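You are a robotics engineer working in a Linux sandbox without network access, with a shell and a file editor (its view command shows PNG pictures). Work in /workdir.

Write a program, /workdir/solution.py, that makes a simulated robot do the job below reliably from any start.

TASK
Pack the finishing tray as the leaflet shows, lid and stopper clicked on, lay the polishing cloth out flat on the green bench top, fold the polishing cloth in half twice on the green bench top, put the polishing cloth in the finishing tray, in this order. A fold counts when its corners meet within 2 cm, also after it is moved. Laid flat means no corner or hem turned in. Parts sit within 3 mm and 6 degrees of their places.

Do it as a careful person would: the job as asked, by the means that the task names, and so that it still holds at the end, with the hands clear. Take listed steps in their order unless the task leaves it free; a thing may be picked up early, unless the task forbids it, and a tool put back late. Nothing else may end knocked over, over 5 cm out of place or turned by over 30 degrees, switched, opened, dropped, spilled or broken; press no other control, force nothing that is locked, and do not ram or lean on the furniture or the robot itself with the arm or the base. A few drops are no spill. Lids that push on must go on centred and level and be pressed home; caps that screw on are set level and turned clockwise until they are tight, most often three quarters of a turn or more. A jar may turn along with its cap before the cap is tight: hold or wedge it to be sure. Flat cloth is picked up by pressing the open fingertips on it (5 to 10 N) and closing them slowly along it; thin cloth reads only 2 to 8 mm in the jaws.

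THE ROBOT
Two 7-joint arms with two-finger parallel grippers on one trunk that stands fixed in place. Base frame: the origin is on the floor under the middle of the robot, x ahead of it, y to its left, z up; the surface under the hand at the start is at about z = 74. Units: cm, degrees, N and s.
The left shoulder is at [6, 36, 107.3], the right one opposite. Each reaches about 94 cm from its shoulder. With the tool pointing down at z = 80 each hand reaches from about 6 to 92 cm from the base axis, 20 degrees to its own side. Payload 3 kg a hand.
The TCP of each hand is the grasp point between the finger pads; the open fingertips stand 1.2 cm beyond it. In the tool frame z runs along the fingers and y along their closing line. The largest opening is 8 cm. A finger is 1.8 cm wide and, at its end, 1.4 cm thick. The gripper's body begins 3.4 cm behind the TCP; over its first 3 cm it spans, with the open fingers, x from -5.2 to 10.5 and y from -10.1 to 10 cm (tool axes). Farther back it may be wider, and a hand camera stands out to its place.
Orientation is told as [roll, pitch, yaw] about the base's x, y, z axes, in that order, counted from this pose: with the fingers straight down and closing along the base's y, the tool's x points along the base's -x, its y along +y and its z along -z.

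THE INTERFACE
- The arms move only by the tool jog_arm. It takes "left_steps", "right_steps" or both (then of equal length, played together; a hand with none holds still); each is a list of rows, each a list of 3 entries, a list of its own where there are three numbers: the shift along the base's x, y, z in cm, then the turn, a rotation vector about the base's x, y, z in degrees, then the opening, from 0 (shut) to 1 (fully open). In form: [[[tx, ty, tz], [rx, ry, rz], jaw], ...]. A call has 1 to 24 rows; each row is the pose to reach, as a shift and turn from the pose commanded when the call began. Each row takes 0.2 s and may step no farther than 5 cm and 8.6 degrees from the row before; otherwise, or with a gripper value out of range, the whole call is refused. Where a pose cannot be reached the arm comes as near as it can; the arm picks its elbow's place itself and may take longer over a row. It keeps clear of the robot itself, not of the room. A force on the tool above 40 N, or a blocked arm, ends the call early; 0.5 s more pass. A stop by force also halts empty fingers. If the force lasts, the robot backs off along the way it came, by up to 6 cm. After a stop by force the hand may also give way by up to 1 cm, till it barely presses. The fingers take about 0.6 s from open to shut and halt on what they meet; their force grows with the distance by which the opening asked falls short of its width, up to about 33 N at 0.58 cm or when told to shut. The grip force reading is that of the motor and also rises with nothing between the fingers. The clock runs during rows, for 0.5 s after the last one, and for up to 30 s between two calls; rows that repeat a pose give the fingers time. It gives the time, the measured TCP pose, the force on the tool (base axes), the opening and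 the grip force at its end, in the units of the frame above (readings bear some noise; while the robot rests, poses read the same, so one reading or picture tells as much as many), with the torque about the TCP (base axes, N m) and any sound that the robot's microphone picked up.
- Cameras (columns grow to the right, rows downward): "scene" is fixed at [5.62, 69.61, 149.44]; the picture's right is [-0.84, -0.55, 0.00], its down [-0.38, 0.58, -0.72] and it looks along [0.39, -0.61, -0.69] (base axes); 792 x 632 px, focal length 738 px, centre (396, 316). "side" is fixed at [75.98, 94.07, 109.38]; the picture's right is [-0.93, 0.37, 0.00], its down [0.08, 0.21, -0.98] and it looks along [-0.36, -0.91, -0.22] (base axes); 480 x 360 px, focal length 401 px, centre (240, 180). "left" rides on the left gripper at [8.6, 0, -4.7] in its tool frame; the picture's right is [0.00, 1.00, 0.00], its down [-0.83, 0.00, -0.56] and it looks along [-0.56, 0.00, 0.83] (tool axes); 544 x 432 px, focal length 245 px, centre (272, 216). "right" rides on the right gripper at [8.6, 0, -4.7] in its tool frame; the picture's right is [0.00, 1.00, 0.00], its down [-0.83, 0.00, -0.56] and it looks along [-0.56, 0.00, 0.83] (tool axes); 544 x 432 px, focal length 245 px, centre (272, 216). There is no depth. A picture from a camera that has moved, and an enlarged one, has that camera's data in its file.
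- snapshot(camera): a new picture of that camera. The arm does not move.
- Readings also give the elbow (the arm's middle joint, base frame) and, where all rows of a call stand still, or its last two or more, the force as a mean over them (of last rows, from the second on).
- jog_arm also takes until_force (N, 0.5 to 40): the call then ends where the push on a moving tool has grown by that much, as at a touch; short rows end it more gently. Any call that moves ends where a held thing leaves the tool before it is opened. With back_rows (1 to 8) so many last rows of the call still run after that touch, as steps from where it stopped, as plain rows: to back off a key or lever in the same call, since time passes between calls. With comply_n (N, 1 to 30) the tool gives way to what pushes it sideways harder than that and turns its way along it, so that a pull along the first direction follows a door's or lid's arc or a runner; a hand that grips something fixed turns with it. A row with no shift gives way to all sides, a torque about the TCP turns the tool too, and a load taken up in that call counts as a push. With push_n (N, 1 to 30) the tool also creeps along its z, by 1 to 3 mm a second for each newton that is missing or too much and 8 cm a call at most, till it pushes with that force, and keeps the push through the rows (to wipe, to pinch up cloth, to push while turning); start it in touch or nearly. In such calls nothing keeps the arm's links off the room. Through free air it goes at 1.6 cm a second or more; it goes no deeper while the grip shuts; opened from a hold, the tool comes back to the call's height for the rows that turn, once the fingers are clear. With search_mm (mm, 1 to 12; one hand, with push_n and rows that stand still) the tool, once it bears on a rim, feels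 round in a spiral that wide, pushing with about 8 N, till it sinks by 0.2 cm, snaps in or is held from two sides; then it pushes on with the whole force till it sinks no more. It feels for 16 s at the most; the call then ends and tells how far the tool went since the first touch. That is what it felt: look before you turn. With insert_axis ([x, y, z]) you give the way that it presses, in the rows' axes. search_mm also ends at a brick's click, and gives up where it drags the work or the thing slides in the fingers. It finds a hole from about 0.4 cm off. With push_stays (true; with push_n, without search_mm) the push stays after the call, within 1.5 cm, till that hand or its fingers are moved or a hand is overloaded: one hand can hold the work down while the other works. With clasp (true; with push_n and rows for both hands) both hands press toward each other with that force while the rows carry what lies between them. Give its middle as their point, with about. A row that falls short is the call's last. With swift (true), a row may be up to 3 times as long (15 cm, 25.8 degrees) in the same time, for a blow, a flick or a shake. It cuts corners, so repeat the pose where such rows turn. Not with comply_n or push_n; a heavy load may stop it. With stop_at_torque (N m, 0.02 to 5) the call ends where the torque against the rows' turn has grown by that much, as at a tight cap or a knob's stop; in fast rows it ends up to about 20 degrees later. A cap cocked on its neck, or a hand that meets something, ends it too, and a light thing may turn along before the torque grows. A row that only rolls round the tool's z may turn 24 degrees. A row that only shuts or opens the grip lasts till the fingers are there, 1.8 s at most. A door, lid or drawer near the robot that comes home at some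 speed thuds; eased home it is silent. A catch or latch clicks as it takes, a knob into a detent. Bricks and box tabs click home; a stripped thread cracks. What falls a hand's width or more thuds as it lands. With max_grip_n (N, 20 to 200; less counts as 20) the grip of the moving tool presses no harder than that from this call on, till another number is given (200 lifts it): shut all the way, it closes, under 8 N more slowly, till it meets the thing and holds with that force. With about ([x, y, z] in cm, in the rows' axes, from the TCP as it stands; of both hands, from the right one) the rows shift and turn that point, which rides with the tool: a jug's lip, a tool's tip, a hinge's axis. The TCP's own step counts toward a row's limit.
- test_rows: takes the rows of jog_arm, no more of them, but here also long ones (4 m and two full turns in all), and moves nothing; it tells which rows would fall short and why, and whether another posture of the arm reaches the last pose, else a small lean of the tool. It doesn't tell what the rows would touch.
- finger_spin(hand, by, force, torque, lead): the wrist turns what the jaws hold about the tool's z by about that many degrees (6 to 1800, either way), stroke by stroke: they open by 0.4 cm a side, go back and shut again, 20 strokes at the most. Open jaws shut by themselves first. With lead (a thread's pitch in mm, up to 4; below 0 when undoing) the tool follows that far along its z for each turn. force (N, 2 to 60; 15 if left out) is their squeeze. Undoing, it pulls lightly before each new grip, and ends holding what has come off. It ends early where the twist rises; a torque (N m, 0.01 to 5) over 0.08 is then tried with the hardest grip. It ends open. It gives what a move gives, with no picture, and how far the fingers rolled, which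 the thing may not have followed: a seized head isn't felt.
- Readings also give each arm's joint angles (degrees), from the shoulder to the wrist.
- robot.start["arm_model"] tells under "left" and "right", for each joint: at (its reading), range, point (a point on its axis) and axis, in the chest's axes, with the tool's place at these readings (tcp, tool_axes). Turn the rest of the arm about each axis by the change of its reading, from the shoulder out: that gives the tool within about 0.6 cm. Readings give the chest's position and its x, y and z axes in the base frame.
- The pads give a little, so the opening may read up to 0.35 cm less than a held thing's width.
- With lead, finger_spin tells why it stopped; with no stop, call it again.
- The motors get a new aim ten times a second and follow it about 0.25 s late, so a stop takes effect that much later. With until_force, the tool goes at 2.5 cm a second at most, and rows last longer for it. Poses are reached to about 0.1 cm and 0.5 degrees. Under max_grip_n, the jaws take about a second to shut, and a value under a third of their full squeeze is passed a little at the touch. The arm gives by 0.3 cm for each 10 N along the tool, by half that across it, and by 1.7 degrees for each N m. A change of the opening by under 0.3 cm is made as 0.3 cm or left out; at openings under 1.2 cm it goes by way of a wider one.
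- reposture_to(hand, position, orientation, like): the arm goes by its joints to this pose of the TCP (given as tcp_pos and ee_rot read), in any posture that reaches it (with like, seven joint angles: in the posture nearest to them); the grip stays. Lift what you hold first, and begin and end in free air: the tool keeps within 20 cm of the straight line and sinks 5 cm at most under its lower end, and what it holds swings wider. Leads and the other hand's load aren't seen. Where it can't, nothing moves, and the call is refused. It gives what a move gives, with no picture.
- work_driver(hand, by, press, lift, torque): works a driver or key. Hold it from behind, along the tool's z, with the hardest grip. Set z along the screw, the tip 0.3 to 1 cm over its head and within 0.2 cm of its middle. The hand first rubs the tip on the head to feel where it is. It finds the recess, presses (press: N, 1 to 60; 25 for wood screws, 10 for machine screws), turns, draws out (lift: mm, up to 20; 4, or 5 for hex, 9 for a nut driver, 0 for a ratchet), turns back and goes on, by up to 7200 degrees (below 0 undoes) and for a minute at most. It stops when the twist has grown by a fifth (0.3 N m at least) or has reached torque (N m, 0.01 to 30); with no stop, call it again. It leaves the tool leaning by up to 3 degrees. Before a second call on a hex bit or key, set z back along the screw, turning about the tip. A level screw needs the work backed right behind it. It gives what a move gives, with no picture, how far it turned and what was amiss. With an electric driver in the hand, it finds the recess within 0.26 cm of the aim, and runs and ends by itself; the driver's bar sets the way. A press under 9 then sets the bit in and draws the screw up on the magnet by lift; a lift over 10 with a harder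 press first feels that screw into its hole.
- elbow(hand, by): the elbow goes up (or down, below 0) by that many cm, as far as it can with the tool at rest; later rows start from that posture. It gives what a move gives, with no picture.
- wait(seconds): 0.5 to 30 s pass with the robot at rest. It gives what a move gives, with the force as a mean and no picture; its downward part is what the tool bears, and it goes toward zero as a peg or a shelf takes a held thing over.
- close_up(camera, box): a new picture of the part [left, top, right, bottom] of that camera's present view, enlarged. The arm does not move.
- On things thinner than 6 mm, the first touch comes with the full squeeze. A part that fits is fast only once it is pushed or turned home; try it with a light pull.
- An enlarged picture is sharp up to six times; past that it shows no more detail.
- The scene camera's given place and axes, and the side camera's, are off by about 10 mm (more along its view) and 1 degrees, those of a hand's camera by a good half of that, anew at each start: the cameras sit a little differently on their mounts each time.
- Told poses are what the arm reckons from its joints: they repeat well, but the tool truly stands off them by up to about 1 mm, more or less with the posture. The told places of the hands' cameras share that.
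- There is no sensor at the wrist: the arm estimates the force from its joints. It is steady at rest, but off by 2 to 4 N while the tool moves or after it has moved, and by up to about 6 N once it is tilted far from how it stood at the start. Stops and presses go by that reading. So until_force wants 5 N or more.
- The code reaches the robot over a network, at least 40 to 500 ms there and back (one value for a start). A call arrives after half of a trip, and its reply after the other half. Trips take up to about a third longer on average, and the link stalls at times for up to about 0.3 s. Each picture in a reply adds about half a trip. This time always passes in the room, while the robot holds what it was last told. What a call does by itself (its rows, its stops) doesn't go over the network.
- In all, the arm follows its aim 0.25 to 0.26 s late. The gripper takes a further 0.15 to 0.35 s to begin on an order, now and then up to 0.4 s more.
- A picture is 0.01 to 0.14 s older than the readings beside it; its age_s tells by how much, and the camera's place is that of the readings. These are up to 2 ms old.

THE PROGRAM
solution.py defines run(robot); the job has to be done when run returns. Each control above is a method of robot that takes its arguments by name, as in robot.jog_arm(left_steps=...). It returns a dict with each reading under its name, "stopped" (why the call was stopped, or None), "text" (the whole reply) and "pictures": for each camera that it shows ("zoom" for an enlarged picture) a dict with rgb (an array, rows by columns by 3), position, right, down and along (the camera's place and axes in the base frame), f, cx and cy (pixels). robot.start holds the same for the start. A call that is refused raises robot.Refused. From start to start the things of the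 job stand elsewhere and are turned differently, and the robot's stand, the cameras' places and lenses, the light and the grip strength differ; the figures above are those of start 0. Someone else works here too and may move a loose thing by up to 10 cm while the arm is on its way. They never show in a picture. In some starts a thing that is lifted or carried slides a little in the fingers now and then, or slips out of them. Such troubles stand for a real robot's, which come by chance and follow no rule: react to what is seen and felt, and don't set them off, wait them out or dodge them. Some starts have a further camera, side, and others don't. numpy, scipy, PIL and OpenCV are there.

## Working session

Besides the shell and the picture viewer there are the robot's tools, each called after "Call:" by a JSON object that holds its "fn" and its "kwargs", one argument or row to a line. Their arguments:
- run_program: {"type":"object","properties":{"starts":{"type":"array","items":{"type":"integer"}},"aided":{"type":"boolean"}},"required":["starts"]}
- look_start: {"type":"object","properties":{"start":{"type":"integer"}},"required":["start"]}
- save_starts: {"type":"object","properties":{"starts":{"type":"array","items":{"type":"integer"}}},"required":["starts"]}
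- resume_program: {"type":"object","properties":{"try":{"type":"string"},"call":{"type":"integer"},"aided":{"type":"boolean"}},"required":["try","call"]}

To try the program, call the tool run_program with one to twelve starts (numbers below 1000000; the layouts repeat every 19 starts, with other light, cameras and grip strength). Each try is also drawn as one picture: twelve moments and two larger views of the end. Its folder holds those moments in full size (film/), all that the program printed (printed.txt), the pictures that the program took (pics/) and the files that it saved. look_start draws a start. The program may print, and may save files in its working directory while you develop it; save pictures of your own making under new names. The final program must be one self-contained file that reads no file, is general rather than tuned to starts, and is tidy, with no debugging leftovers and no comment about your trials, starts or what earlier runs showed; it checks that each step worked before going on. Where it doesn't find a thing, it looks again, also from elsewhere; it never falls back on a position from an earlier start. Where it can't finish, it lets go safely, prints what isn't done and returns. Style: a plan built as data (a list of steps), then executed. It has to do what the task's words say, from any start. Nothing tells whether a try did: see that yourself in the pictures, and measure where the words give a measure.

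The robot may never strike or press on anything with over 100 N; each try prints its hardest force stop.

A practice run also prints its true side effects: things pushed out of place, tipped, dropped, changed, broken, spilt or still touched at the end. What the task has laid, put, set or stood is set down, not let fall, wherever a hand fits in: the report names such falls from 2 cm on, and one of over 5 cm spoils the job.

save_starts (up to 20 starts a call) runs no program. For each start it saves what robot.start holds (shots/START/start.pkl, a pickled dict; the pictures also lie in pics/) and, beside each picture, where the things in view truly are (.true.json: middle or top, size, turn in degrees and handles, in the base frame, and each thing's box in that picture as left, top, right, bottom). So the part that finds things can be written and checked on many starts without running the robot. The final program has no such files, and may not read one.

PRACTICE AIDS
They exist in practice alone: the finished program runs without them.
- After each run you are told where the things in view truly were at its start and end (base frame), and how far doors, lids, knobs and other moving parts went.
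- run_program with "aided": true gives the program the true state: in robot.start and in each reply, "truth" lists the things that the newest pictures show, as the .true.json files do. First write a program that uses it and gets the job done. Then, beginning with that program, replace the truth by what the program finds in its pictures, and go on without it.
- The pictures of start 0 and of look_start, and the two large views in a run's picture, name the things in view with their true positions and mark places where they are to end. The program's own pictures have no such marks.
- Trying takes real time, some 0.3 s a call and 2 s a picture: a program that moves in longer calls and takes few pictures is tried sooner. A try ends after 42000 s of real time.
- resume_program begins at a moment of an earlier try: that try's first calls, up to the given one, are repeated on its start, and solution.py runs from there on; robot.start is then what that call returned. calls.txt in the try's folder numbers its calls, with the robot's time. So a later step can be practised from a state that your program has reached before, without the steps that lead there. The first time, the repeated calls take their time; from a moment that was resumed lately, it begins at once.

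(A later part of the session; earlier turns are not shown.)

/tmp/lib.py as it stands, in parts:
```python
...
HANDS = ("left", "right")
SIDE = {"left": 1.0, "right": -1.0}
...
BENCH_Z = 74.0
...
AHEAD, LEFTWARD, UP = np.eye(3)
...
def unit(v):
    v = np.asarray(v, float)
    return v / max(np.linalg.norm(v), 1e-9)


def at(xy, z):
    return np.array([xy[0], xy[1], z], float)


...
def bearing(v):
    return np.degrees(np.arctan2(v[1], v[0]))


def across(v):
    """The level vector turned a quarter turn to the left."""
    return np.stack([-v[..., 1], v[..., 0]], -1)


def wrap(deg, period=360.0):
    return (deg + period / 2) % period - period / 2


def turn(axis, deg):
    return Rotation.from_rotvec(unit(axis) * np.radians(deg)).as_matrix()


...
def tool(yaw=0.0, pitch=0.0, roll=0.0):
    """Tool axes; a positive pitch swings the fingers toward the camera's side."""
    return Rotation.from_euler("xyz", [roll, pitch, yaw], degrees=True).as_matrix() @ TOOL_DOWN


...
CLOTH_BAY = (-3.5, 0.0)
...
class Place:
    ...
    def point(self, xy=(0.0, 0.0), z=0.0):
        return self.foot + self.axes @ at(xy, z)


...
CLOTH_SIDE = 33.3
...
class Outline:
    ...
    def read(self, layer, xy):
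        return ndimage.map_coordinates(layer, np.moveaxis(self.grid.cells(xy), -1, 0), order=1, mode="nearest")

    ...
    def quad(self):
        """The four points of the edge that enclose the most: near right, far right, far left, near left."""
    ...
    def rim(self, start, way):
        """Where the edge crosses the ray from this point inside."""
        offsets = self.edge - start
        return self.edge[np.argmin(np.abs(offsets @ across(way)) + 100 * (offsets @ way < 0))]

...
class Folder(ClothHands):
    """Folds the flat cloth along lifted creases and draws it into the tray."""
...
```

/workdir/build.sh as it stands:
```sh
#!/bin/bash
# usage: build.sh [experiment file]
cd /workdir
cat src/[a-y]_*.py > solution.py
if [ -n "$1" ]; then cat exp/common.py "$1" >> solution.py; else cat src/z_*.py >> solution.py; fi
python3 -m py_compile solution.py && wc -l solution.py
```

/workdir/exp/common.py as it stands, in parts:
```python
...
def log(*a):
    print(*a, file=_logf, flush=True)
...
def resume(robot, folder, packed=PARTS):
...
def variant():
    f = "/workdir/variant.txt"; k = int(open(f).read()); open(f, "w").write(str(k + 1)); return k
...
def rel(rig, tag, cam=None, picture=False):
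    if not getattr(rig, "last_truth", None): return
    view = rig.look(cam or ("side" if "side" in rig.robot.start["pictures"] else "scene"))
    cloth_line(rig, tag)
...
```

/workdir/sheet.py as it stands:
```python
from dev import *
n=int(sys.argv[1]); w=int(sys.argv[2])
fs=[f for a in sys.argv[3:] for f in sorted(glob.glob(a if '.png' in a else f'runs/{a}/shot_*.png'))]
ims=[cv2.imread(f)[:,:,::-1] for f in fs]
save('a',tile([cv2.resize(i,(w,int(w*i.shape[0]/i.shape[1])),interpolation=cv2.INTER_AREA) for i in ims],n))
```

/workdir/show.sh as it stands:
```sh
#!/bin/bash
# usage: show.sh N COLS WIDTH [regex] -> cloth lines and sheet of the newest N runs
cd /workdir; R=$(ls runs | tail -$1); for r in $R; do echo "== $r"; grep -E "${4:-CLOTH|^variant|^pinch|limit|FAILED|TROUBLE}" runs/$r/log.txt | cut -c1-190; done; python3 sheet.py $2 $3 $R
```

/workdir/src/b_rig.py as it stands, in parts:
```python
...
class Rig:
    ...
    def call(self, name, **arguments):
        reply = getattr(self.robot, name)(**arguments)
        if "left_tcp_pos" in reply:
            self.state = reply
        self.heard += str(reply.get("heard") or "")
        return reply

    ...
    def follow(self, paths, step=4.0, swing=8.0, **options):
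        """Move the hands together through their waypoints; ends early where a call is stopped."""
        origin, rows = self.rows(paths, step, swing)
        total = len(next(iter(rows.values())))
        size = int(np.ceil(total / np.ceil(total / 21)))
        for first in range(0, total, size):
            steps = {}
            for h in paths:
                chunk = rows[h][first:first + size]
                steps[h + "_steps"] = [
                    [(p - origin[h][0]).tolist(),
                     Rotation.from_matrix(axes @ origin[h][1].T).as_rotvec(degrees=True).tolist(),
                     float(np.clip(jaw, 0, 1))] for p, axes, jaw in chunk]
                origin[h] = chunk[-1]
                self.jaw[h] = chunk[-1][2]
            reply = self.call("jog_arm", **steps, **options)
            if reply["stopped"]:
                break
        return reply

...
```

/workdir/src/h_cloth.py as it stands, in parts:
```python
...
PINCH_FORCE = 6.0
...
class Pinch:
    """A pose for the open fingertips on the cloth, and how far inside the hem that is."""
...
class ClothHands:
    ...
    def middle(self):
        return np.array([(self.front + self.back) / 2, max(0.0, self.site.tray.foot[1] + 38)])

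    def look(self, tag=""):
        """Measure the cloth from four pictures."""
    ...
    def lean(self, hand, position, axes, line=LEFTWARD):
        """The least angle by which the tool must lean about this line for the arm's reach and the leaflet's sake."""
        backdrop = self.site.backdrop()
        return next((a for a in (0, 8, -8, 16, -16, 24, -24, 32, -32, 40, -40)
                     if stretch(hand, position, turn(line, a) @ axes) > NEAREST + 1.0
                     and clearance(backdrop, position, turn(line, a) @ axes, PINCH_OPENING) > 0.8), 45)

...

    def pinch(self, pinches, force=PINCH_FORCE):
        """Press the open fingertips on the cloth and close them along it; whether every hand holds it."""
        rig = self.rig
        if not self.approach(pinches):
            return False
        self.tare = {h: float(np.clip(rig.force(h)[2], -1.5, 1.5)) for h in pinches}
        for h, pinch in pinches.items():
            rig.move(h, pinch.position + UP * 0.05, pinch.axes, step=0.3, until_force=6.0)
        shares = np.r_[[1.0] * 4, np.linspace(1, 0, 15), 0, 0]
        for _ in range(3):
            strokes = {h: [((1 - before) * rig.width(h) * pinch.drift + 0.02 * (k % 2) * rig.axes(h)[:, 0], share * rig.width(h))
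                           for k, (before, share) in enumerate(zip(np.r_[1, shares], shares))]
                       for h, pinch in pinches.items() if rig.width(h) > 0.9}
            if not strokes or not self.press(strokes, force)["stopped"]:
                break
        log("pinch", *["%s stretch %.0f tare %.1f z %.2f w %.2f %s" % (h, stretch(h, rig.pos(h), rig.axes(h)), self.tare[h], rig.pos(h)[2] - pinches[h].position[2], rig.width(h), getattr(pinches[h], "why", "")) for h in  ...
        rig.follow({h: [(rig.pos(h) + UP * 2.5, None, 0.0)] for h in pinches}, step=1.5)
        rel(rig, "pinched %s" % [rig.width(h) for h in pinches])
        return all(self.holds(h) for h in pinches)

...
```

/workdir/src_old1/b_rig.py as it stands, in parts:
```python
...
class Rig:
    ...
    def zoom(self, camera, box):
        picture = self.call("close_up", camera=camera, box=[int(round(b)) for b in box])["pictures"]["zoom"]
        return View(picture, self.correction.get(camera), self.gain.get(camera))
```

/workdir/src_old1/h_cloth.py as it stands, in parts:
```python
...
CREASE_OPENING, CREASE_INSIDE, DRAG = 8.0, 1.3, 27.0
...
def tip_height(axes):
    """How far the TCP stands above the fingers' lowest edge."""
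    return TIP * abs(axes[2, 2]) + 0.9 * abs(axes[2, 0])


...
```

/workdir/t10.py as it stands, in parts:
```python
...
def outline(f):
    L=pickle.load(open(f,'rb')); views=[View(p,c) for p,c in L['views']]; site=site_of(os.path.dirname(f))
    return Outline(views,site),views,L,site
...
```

View /workdir/v/a.png

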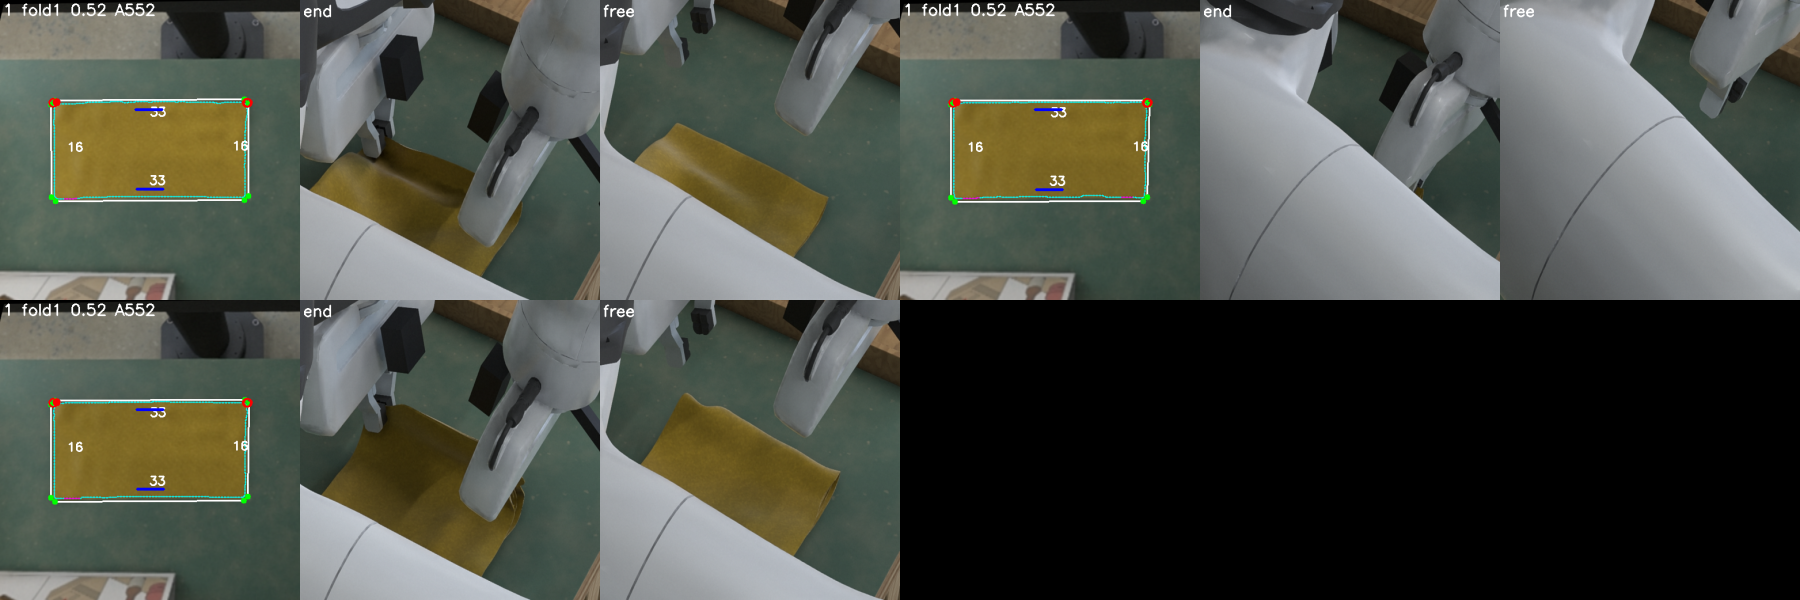

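```bash
cd /workdir && python3 - <<'E'
s=open('src/h_cloth.py').read()
s=s.replace("def pinch(self, pinches, force=PINCH_FORCE):","def pinch(self, pinches, force=PINCH_FORCE, rows=15):").replace("np.linspace(1, 0, 15), 0, 0]","np.linspace(1, 0, rows), 0, 0]")
open('src/h_cloth.py','w').write(s)
s=open('src/b_rig.py').read()
s=s.replace("size = int(np.ceil(total / np.ceil(total / 21)))","size = int(np.ceil(total / np.ceil(total / 24)))")
open('src/b_rig.py','w').write(s)
E
cat > exp/s3.py <<'E'
def crease(self, outline, ends, way, landing, wn=5.6, wf=5.6, force=10, drift=0.0, inset=1.3, shift=0.0, rows=15, high=0.6, slow=False):
    rig, line, poses, pins = self.rig, unit(ends[0] - ends[1]), {}, {}
    for h in HANDS:
        near = h == "right"
        axes = tool(bearing(-SIDE[h] * line), -15.0)
        spot = outline.rim(np.mean(ends, 0), SIDE[h] * line) - (inset if near else 1.3) * SIDE[h] * line
        poses[h] = (at(spot, BENCH_Z + 0.1 + tip_height(axes)), axes)
        pins[h] = Pinch(0.0, poses[h][0] - near * shift * at(way, 0), axes, wn if near else wf, 0, near * drift * at(way, 0))
    if slow:
        press = self.press
        self.press = lambda strokes, f: press({h: [(0 * s, w) for s, w in st] for h, st in strokes.items()}, f)
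    self.pinch(pins, force, rows)
    centre, spin = (poses["left"][0] + poses["right"][0]) / 2, turn(UP, wrap(bearing(way) + 90 - bearing(line), 180))
    hang = CLOTH_SIDE / 2 - 2.0
    pole = at(across(way), 0)
    def path(profile, jaw=None, roll=0):
        legs = {h: [at(landing - back * way, position[2] + height) + spin @ at(position - centre, 0)
                    for back, height in profile] for h, (position, _) in poses.items()}
        return {h: [(p, turn(pole, roll or self.lean(h, p, spin @ poses[h][1], pole)) @ spin @ poses[h][1], jaw) for p in legs[h]]
                for h in HANDS}
    rig.follow({h: [(poses[h][0] + UP * (hang - 2), None, None)] + path([(DRAG, hang + 2)])[h] for h in HANDS}, step=2.0)
    rig.call("wait", seconds=1.0)
    rel(rig, "hang")
    rig.follow(path([(DRAG - 2, hang + 0.5), (DRAG - 12, hang - 3.5), (DRAG - 18, hang / 2 - 1), (2, high + 0.6), (0, high)]), step=1.6)
    c = [path([(-1.5 * s, high)], 3.0 * s / 8) for s in (.25, .5, .75, 1, 1, 1, 1)]
    rig.follow({h: [x[h][0] for x in c] for h in HANDS})
    rig.follow(path([(-1.5, 9)]), step=1.5)
    self.where = landing - 7 * way
    rel(rig, "free"); zoom(rig, at(landing - 7 * way, 76), "free", "side", 12)
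def run(robot):
    rig, site, pk = resume(robot, "006_start0")
    ch = Folder(site); ch.where = np.array([43., 0]); o = ch.look("fold1")
    V = eval(open("/workdir/variants.txt").read()); v = V[variant() % len(V)]; log("variant", v)
    corners, bay = o.quad(), site.tray.point(CLOTH_BAY)
    crease(ch, o, [corners[[1, 2]].mean(0), corners[[0, 3]].mean(0)], np.array([0.0, -1.0]), np.array([bay[0], ch.middle[1] - 12]), **v)
E
echo "[dict(inset=5.0, wf=5.0), dict(drift=0.45, shift=1.6, wf=4.6), dict(slow=True), dict(inset=3.4, wf=7.0, wn=5.0)]" > variants.txt
echo 0 > variant.txt; ./build.sh exp/s3.py
```

```text
1969 solution.py
```

Call:
{"fn": "resume_program", "kwargs": {
  "try": "034_start0",
  "call": 349,
  "aided": true
}}

```text
start 0: the program ran to its end; ended at 670 s after 24 calls; force stops 0; side effects: none; picture: runs/057_start0/film.png
truly, at the start (base frame, cm): wax tin middle [37.1, 35.8, 76.0], turned -122.0 degrees; teak oil bottle middle [62.5, 32.5, 78.1], turned 125.0 degrees; cork rubbing block middle [49.5, 9.6, 75.8], turned -16.0 degrees; wax tin lid middle [39.0, 20.8, 74.6], turned 173.0 degrees; bottle stopper middle [46.8, 15.8, 75.2], turned 102.0 degrees; polishing cloth middle [69.9, 19.3, 75.8], its own corners [[64.9, 27.5, 74.2], [57.7, 20.6, 74.1], [79.7, 15.6, 74.1], [72.0, 25.3, 74.1]], 27% lying open; green bench top top [58.5, -10.0, 74.0], turned -90.0 degrees; finishing tray top [43.5, -43.0, 74.6], turned -90.0 degrees; leaflet middle [74.0, -16.7, 87.3], turned -91.0 degrees; finishing tray middle [47.0, -43.0, 75.4], turned -90.0 degrees
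truly, at the end (base frame, cm): wax tin middle [58.2, -36.0, 77.2], turned -143.0 degrees; teak oil bottle middle [58.2, -43.7, 79.3], turned 150.0 degrees; cork rubbing block middle [58.0, -51.2, 77.0], turned 88.0 degrees; wax tin lid middle [58.2, -36.0, 79.1], turned 152.0 degrees; bottle stopper middle [58.2, -43.7, 83.5], turned -1.0 degrees; polishing cloth middle [42.9, -4.6, 74.5], its own corners [[33.3, 1.7, 74.2], [34.3, 2.9, 74.1], [41.8, 6.7, 74.1], [42.0, 0.6, 74.1]], 28% lying open; green bench top top [58.5, -10.0, 74.0], turned -90.0 degrees; finishing tray top [43.5, -43.1, 74.6], turned -91.0 degrees; leaflet middle [74.0, -16.7, 87.3], turned -91.0 degrees; finishing tray middle [47.0, -43.2, 75.4], turned -91.0 degrees
```

Call:
{"fn": "resume_program", "kwargs": {
  "try": "034_start0",
  "call": 349,
  "aided": true
}}

```text
start 0: the program ran to its end; ended at 665 s after 24 calls; force stops 0; side effects: none; picture: runs/058_start0/film.png
truly, at the start (base frame, cm): wax tin middle [37.1, 35.8, 76.0], turned -122.0 degrees; teak oil bottle middle [62.5, 32.5, 78.1], turned 125.0 degrees; cork rubbing block middle [49.5, 9.6, 75.8], turned -16.0 degrees; wax tin lid middle [39.0, 20.8, 74.6], turned 173.0 degrees; bottle stopper middle [46.8, 15.8, 75.2], turned 102.0 degrees; polishing cloth middle [69.9, 19.3, 75.8], its own corners [[64.9, 27.5, 74.2], [57.7, 20.6, 74.1], [79.7, 15.6, 74.1], [72.0, 25.3, 74.1]], 27% lying open; green bench top top [58.5, -10.0, 74.0], turned -90.0 degrees; finishing tray top [43.5, -43.0, 74.6], turned -90.0 degrees; leaflet middle [74.0, -16.7, 87.3], turned -91.0 degrees; finishing tray middle [47.0, -43.0, 75.4], turned -90.0 degrees
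truly, at the end (base frame, cm): wax tin middle [58.2, -36.0, 77.2], turned -143.0 degrees; teak oil bottle middle [58.2, -43.7, 79.3], turned 150.0 degrees; cork rubbing block middle [58.0, -51.2, 77.0], turned 88.0 degrees; wax tin lid middle [58.2, -36.0, 79.1], turned 152.0 degrees; bottle stopper middle [58.2, -43.7, 83.5], turned -1.0 degrees; polishing cloth middle [42.6, -6.0, 74.3], its own corners [[34.5, 1.1, 74.1], [33.4, 0.3, 74.2], [33.2, 0.5, 74.1], [34.7, 2.1, 74.1]], 27% lying open; green bench top top [58.5, -10.0, 74.0], turned -90.0 degrees; finishing tray top [43.5, -43.1, 74.6], turned -91.0 degrees; leaflet middle [74.0, -16.7, 87.3], turned -91.0 degrees; finishing tray middle [47.0, -43.2, 75.4], turned -91.0 degrees
```

Call:
{"fn": "resume_program", "kwargs": {
  "try": "034_start0",
  "call": 349,
  "aided": true
}}

```text
start 0: the program ran to its end; ended at 668 s after 24 calls; force stops 0; side effects: none; picture: runs/059_start0/film.png
truly, at the start (base frame, cm): wax tin middle [37.1, 35.8, 76.0], turned -122.0 degrees; teak oil bottle middle [62.5, 32.5, 78.1], turned 125.0 degrees; cork rubbing block middle [49.5, 9.6, 75.8], turned -16.0 degrees; wax tin lid middle [39.0, 20.8, 74.6], turned 173.0 degrees; bottle stopper middle [46.8, 15.8, 75.2], turned 102.0 degrees; polishing cloth middle [69.9, 19.3, 75.8], its own corners [[64.9, 27.5, 74.2], [57.7, 20.6, 74.1], [79.7, 15.6, 74.1], [72.0, 25.3, 74.1]], 27% lying open; green bench top top [58.5, -10.0, 74.0], turned -90.0 degrees; finishing tray top [43.5, -43.0, 74.6], turned -90.0 degrees; leaflet middle [74.0, -16.7, 87.3], turned -91.0 degrees; finishing tray middle [47.0, -43.0, 75.4], turned -90.0 degrees
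truly, at the end (base frame, cm): wax tin middle [58.2, -36.0, 77.2], turned -143.0 degrees; teak oil bottle middle [58.2, -43.7, 79.3], turned 150.0 degrees; cork rubbing block middle [58.0, -51.2, 77.0], turned 88.0 degrees; wax tin lid middle [58.2, -36.0, 79.1], turned 152.0 degrees; bottle stopper middle [58.2, -43.7, 83.5], turned -1.0 degrees; polishing cloth middle [42.5, -5.9, 74.4], its own corners [[33.9, -0.6, 74.1], [34.0, 2.0, 74.2], [34.1, 2.3, 74.1], [34.7, 1.8, 74.1]], 27% lying open; green bench top top [58.5, -10.0, 74.0], turned -90.0 degrees; finishing tray top [43.5, -43.1, 74.6], turned -91.0 degrees; leaflet middle [74.0, -16.7, 87.3], turned -91.0 degrees; finishing tray middle [47.0, -43.2, 75.4], turned -91.0 degrees
```

Call:
{"fn": "resume_program", "kwargs": {
  "try": "034_start0",
  "call": 349,
  "aided": true
}}

```text
start 0: the program ran to its end; ended at 665 s after 24 calls; force stops 0; side effects: none; picture: runs/060_start0/film.png
truly, at the start (base frame, cm): wax tin middle [37.1, 35.8, 76.0], turned -122.0 degrees; teak oil bottle middle [62.5, 32.5, 78.1], turned 125.0 degrees; cork rubbing block middle [49.5, 9.6, 75.8], turned -16.0 degrees; wax tin lid middle [39.0, 20.8, 74.6], turned 173.0 degrees; bottle stopper middle [46.8, 15.8, 75.2], turned 102.0 degrees; polishing cloth middle [69.9, 19.3, 75.8], its own corners [[64.9, 27.5, 74.2], [57.7, 20.6, 74.1], [79.7, 15.6, 74.1], [72.0, 25.3, 74.1]], 27% lying open; green bench top top [58.5, -10.0, 74.0], turned -90.0 degrees; finishing tray top [43.5, -43.0, 74.6], turned -90.0 degrees; leaflet middle [74.0, -16.7, 87.3], turned -91.0 degrees; finishing tray middle [47.0, -43.0, 75.4], turned -90.0 degrees
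truly, at the end (base frame, cm): wax tin middle [58.2, -36.0, 77.2], turned -143.0 degrees; teak oil bottle middle [58.2, -43.7, 79.3], turned 150.0 degrees; cork rubbing block middle [58.0, -51.2, 77.0], turned 88.0 degrees; wax tin lid middle [58.2, -36.0, 79.1], turned 152.0 degrees; bottle stopper middle [58.2, -43.7, 83.5], turned -1.0 degrees; polishing cloth middle [44.6, -5.3, 74.6], its own corners [[35.8, 1.5, 74.4], [36.9, 2.7, 74.3], [42.4, 5.1, 74.9], [47.1, -1.6, 74.1]], 28% lying open; green bench top top [58.5, -10.0, 74.0], turned -90.0 degrees; finishing tray top [43.5, -43.1, 74.6], turned -91.0 degrees; leaflet middle [74.0, -16.7, 87.3], turned -91.0 degrees; finishing tray middle [47.0, -43.2, 75.4], turned -91.0 degrees
```

```bash
cd /workdir && ./show.sh 4 8 225 "CLOTH.*(pinch|hang|free)|^variant|^pinch|limit"
```

```text
== 057_start0
variant {'inset': 5.0, 'wf': 5.0}
pinch left stretch 54 tare 0.0 z 0.08 w 0.52  right stretch 39 tare -0.5 z 0.09 w 0.20 
CLOTH #15 pinched [0.48, 0.2] 35.5,-14.5,0.2 35.4,14.5,0.1 35.9,15.9,0.1 36.2,-16.1,0.1 | pairs 1.5 1.7 top 4.3 open 0.46
CLOTH #18 hang 33.5,14.0,2.3 34.9,17.0,1.8 39.3,15.8,0.1 39.5,9.2,0.1 | spread 9.2 top 18.6 open 0.10
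CLOTH #22 free 33.3,1.7,0.2 34.3,2.9,0.1 41.8,6.7,0.1 42.0,0.6,0.1 | spread 9.9 top 2.0 open 0.28
== 058_start0
variant {'drift': 0.45, 'shift': 1.6, 'wf': 4.6}
pinch left stretch 54 tare -0.3 z 0.07 w 0.44  right stretch 37 tare 0.0 z 0.11 w 1.20 
CLOTH #15 pinched [0.44, 1.2] 36.4,-15.7,0.4 33.1,11.6,0.2 33.0,11.9,0.1 36.4,-16.2,0.1 | pairs 0.3 0.6 top 3.9 open 0.44
CLOTH #18 hang 35.3,12.5,2.2 33.8,17.4,4.3 33.6,17.4,3.9 35.2,13.4,1.6 | spread 5.5 top 18.4 open 0.07
CLOTH #22 free 34.5,1.1,0.1 33.4,0.3,0.2 33.2,0.5,0.1 34.7,2.1,0.1 | spread 2.2 top 1.9 open 0.27
== 059_start0
variant {'slow': True}
pinch left stretch 54 tare -0.2 z 0.07 w 0.24  right stretch 37 tare 0.9 z 0.13 w 0.24 
CLOTH #15 pinched [0.24, 0.24] 35.1,-14.4,0.4 34.9,14.4,0.2 34.8,14.6,0.1 35.1,-14.8,0.1 | pairs 0.2 0.5 top 4.2 open 0.46
CLOTH #18 hang 34.6,12.1,3.0 34.6,16.4,2.7 34.9,13.9,1.5 35.0,13.7,1.5 | spread 4.3 top 18.5 open 0.08
CLOTH #22 free 33.9,-0.6,0.1 34.0,2.0,0.2 34.1,2.3,0.1 34.7,1.8,0.1 | spread 2.9 top 2.6 open 0.27
== 060_start0
variant {'inset': 3.4, 'wf': 7.0, 'wn': 5.0}
pinch left stretch 53 tare 0.0 z 0.08 w 0.32  right stretch 39 tare -0.1 z 0.10 w 0.20 
CLOTH #15 pinched [0.32, 0.2] 36.4,-14.1,0.3 37.2,14.8,0.1 37.5,15.5,0.1 36.9,-15.7,0.1 | pairs 0.8 1.7 top 4.1 open 0.43
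CLOTH #18 hang 35.7,12.8,2.2 36.7,17.1,2.0 40.7,14.9,0.1 45.3,9.7,0.1 | spread 11.5 top 18.4 open 0.11
CLOTH #22 free 35.8,1.5,0.4 36.9,2.7,0.3 42.4,5.1,0.9 47.1,-1.6,0.1 | spread 11.7 top 3.7 open 0.28
```

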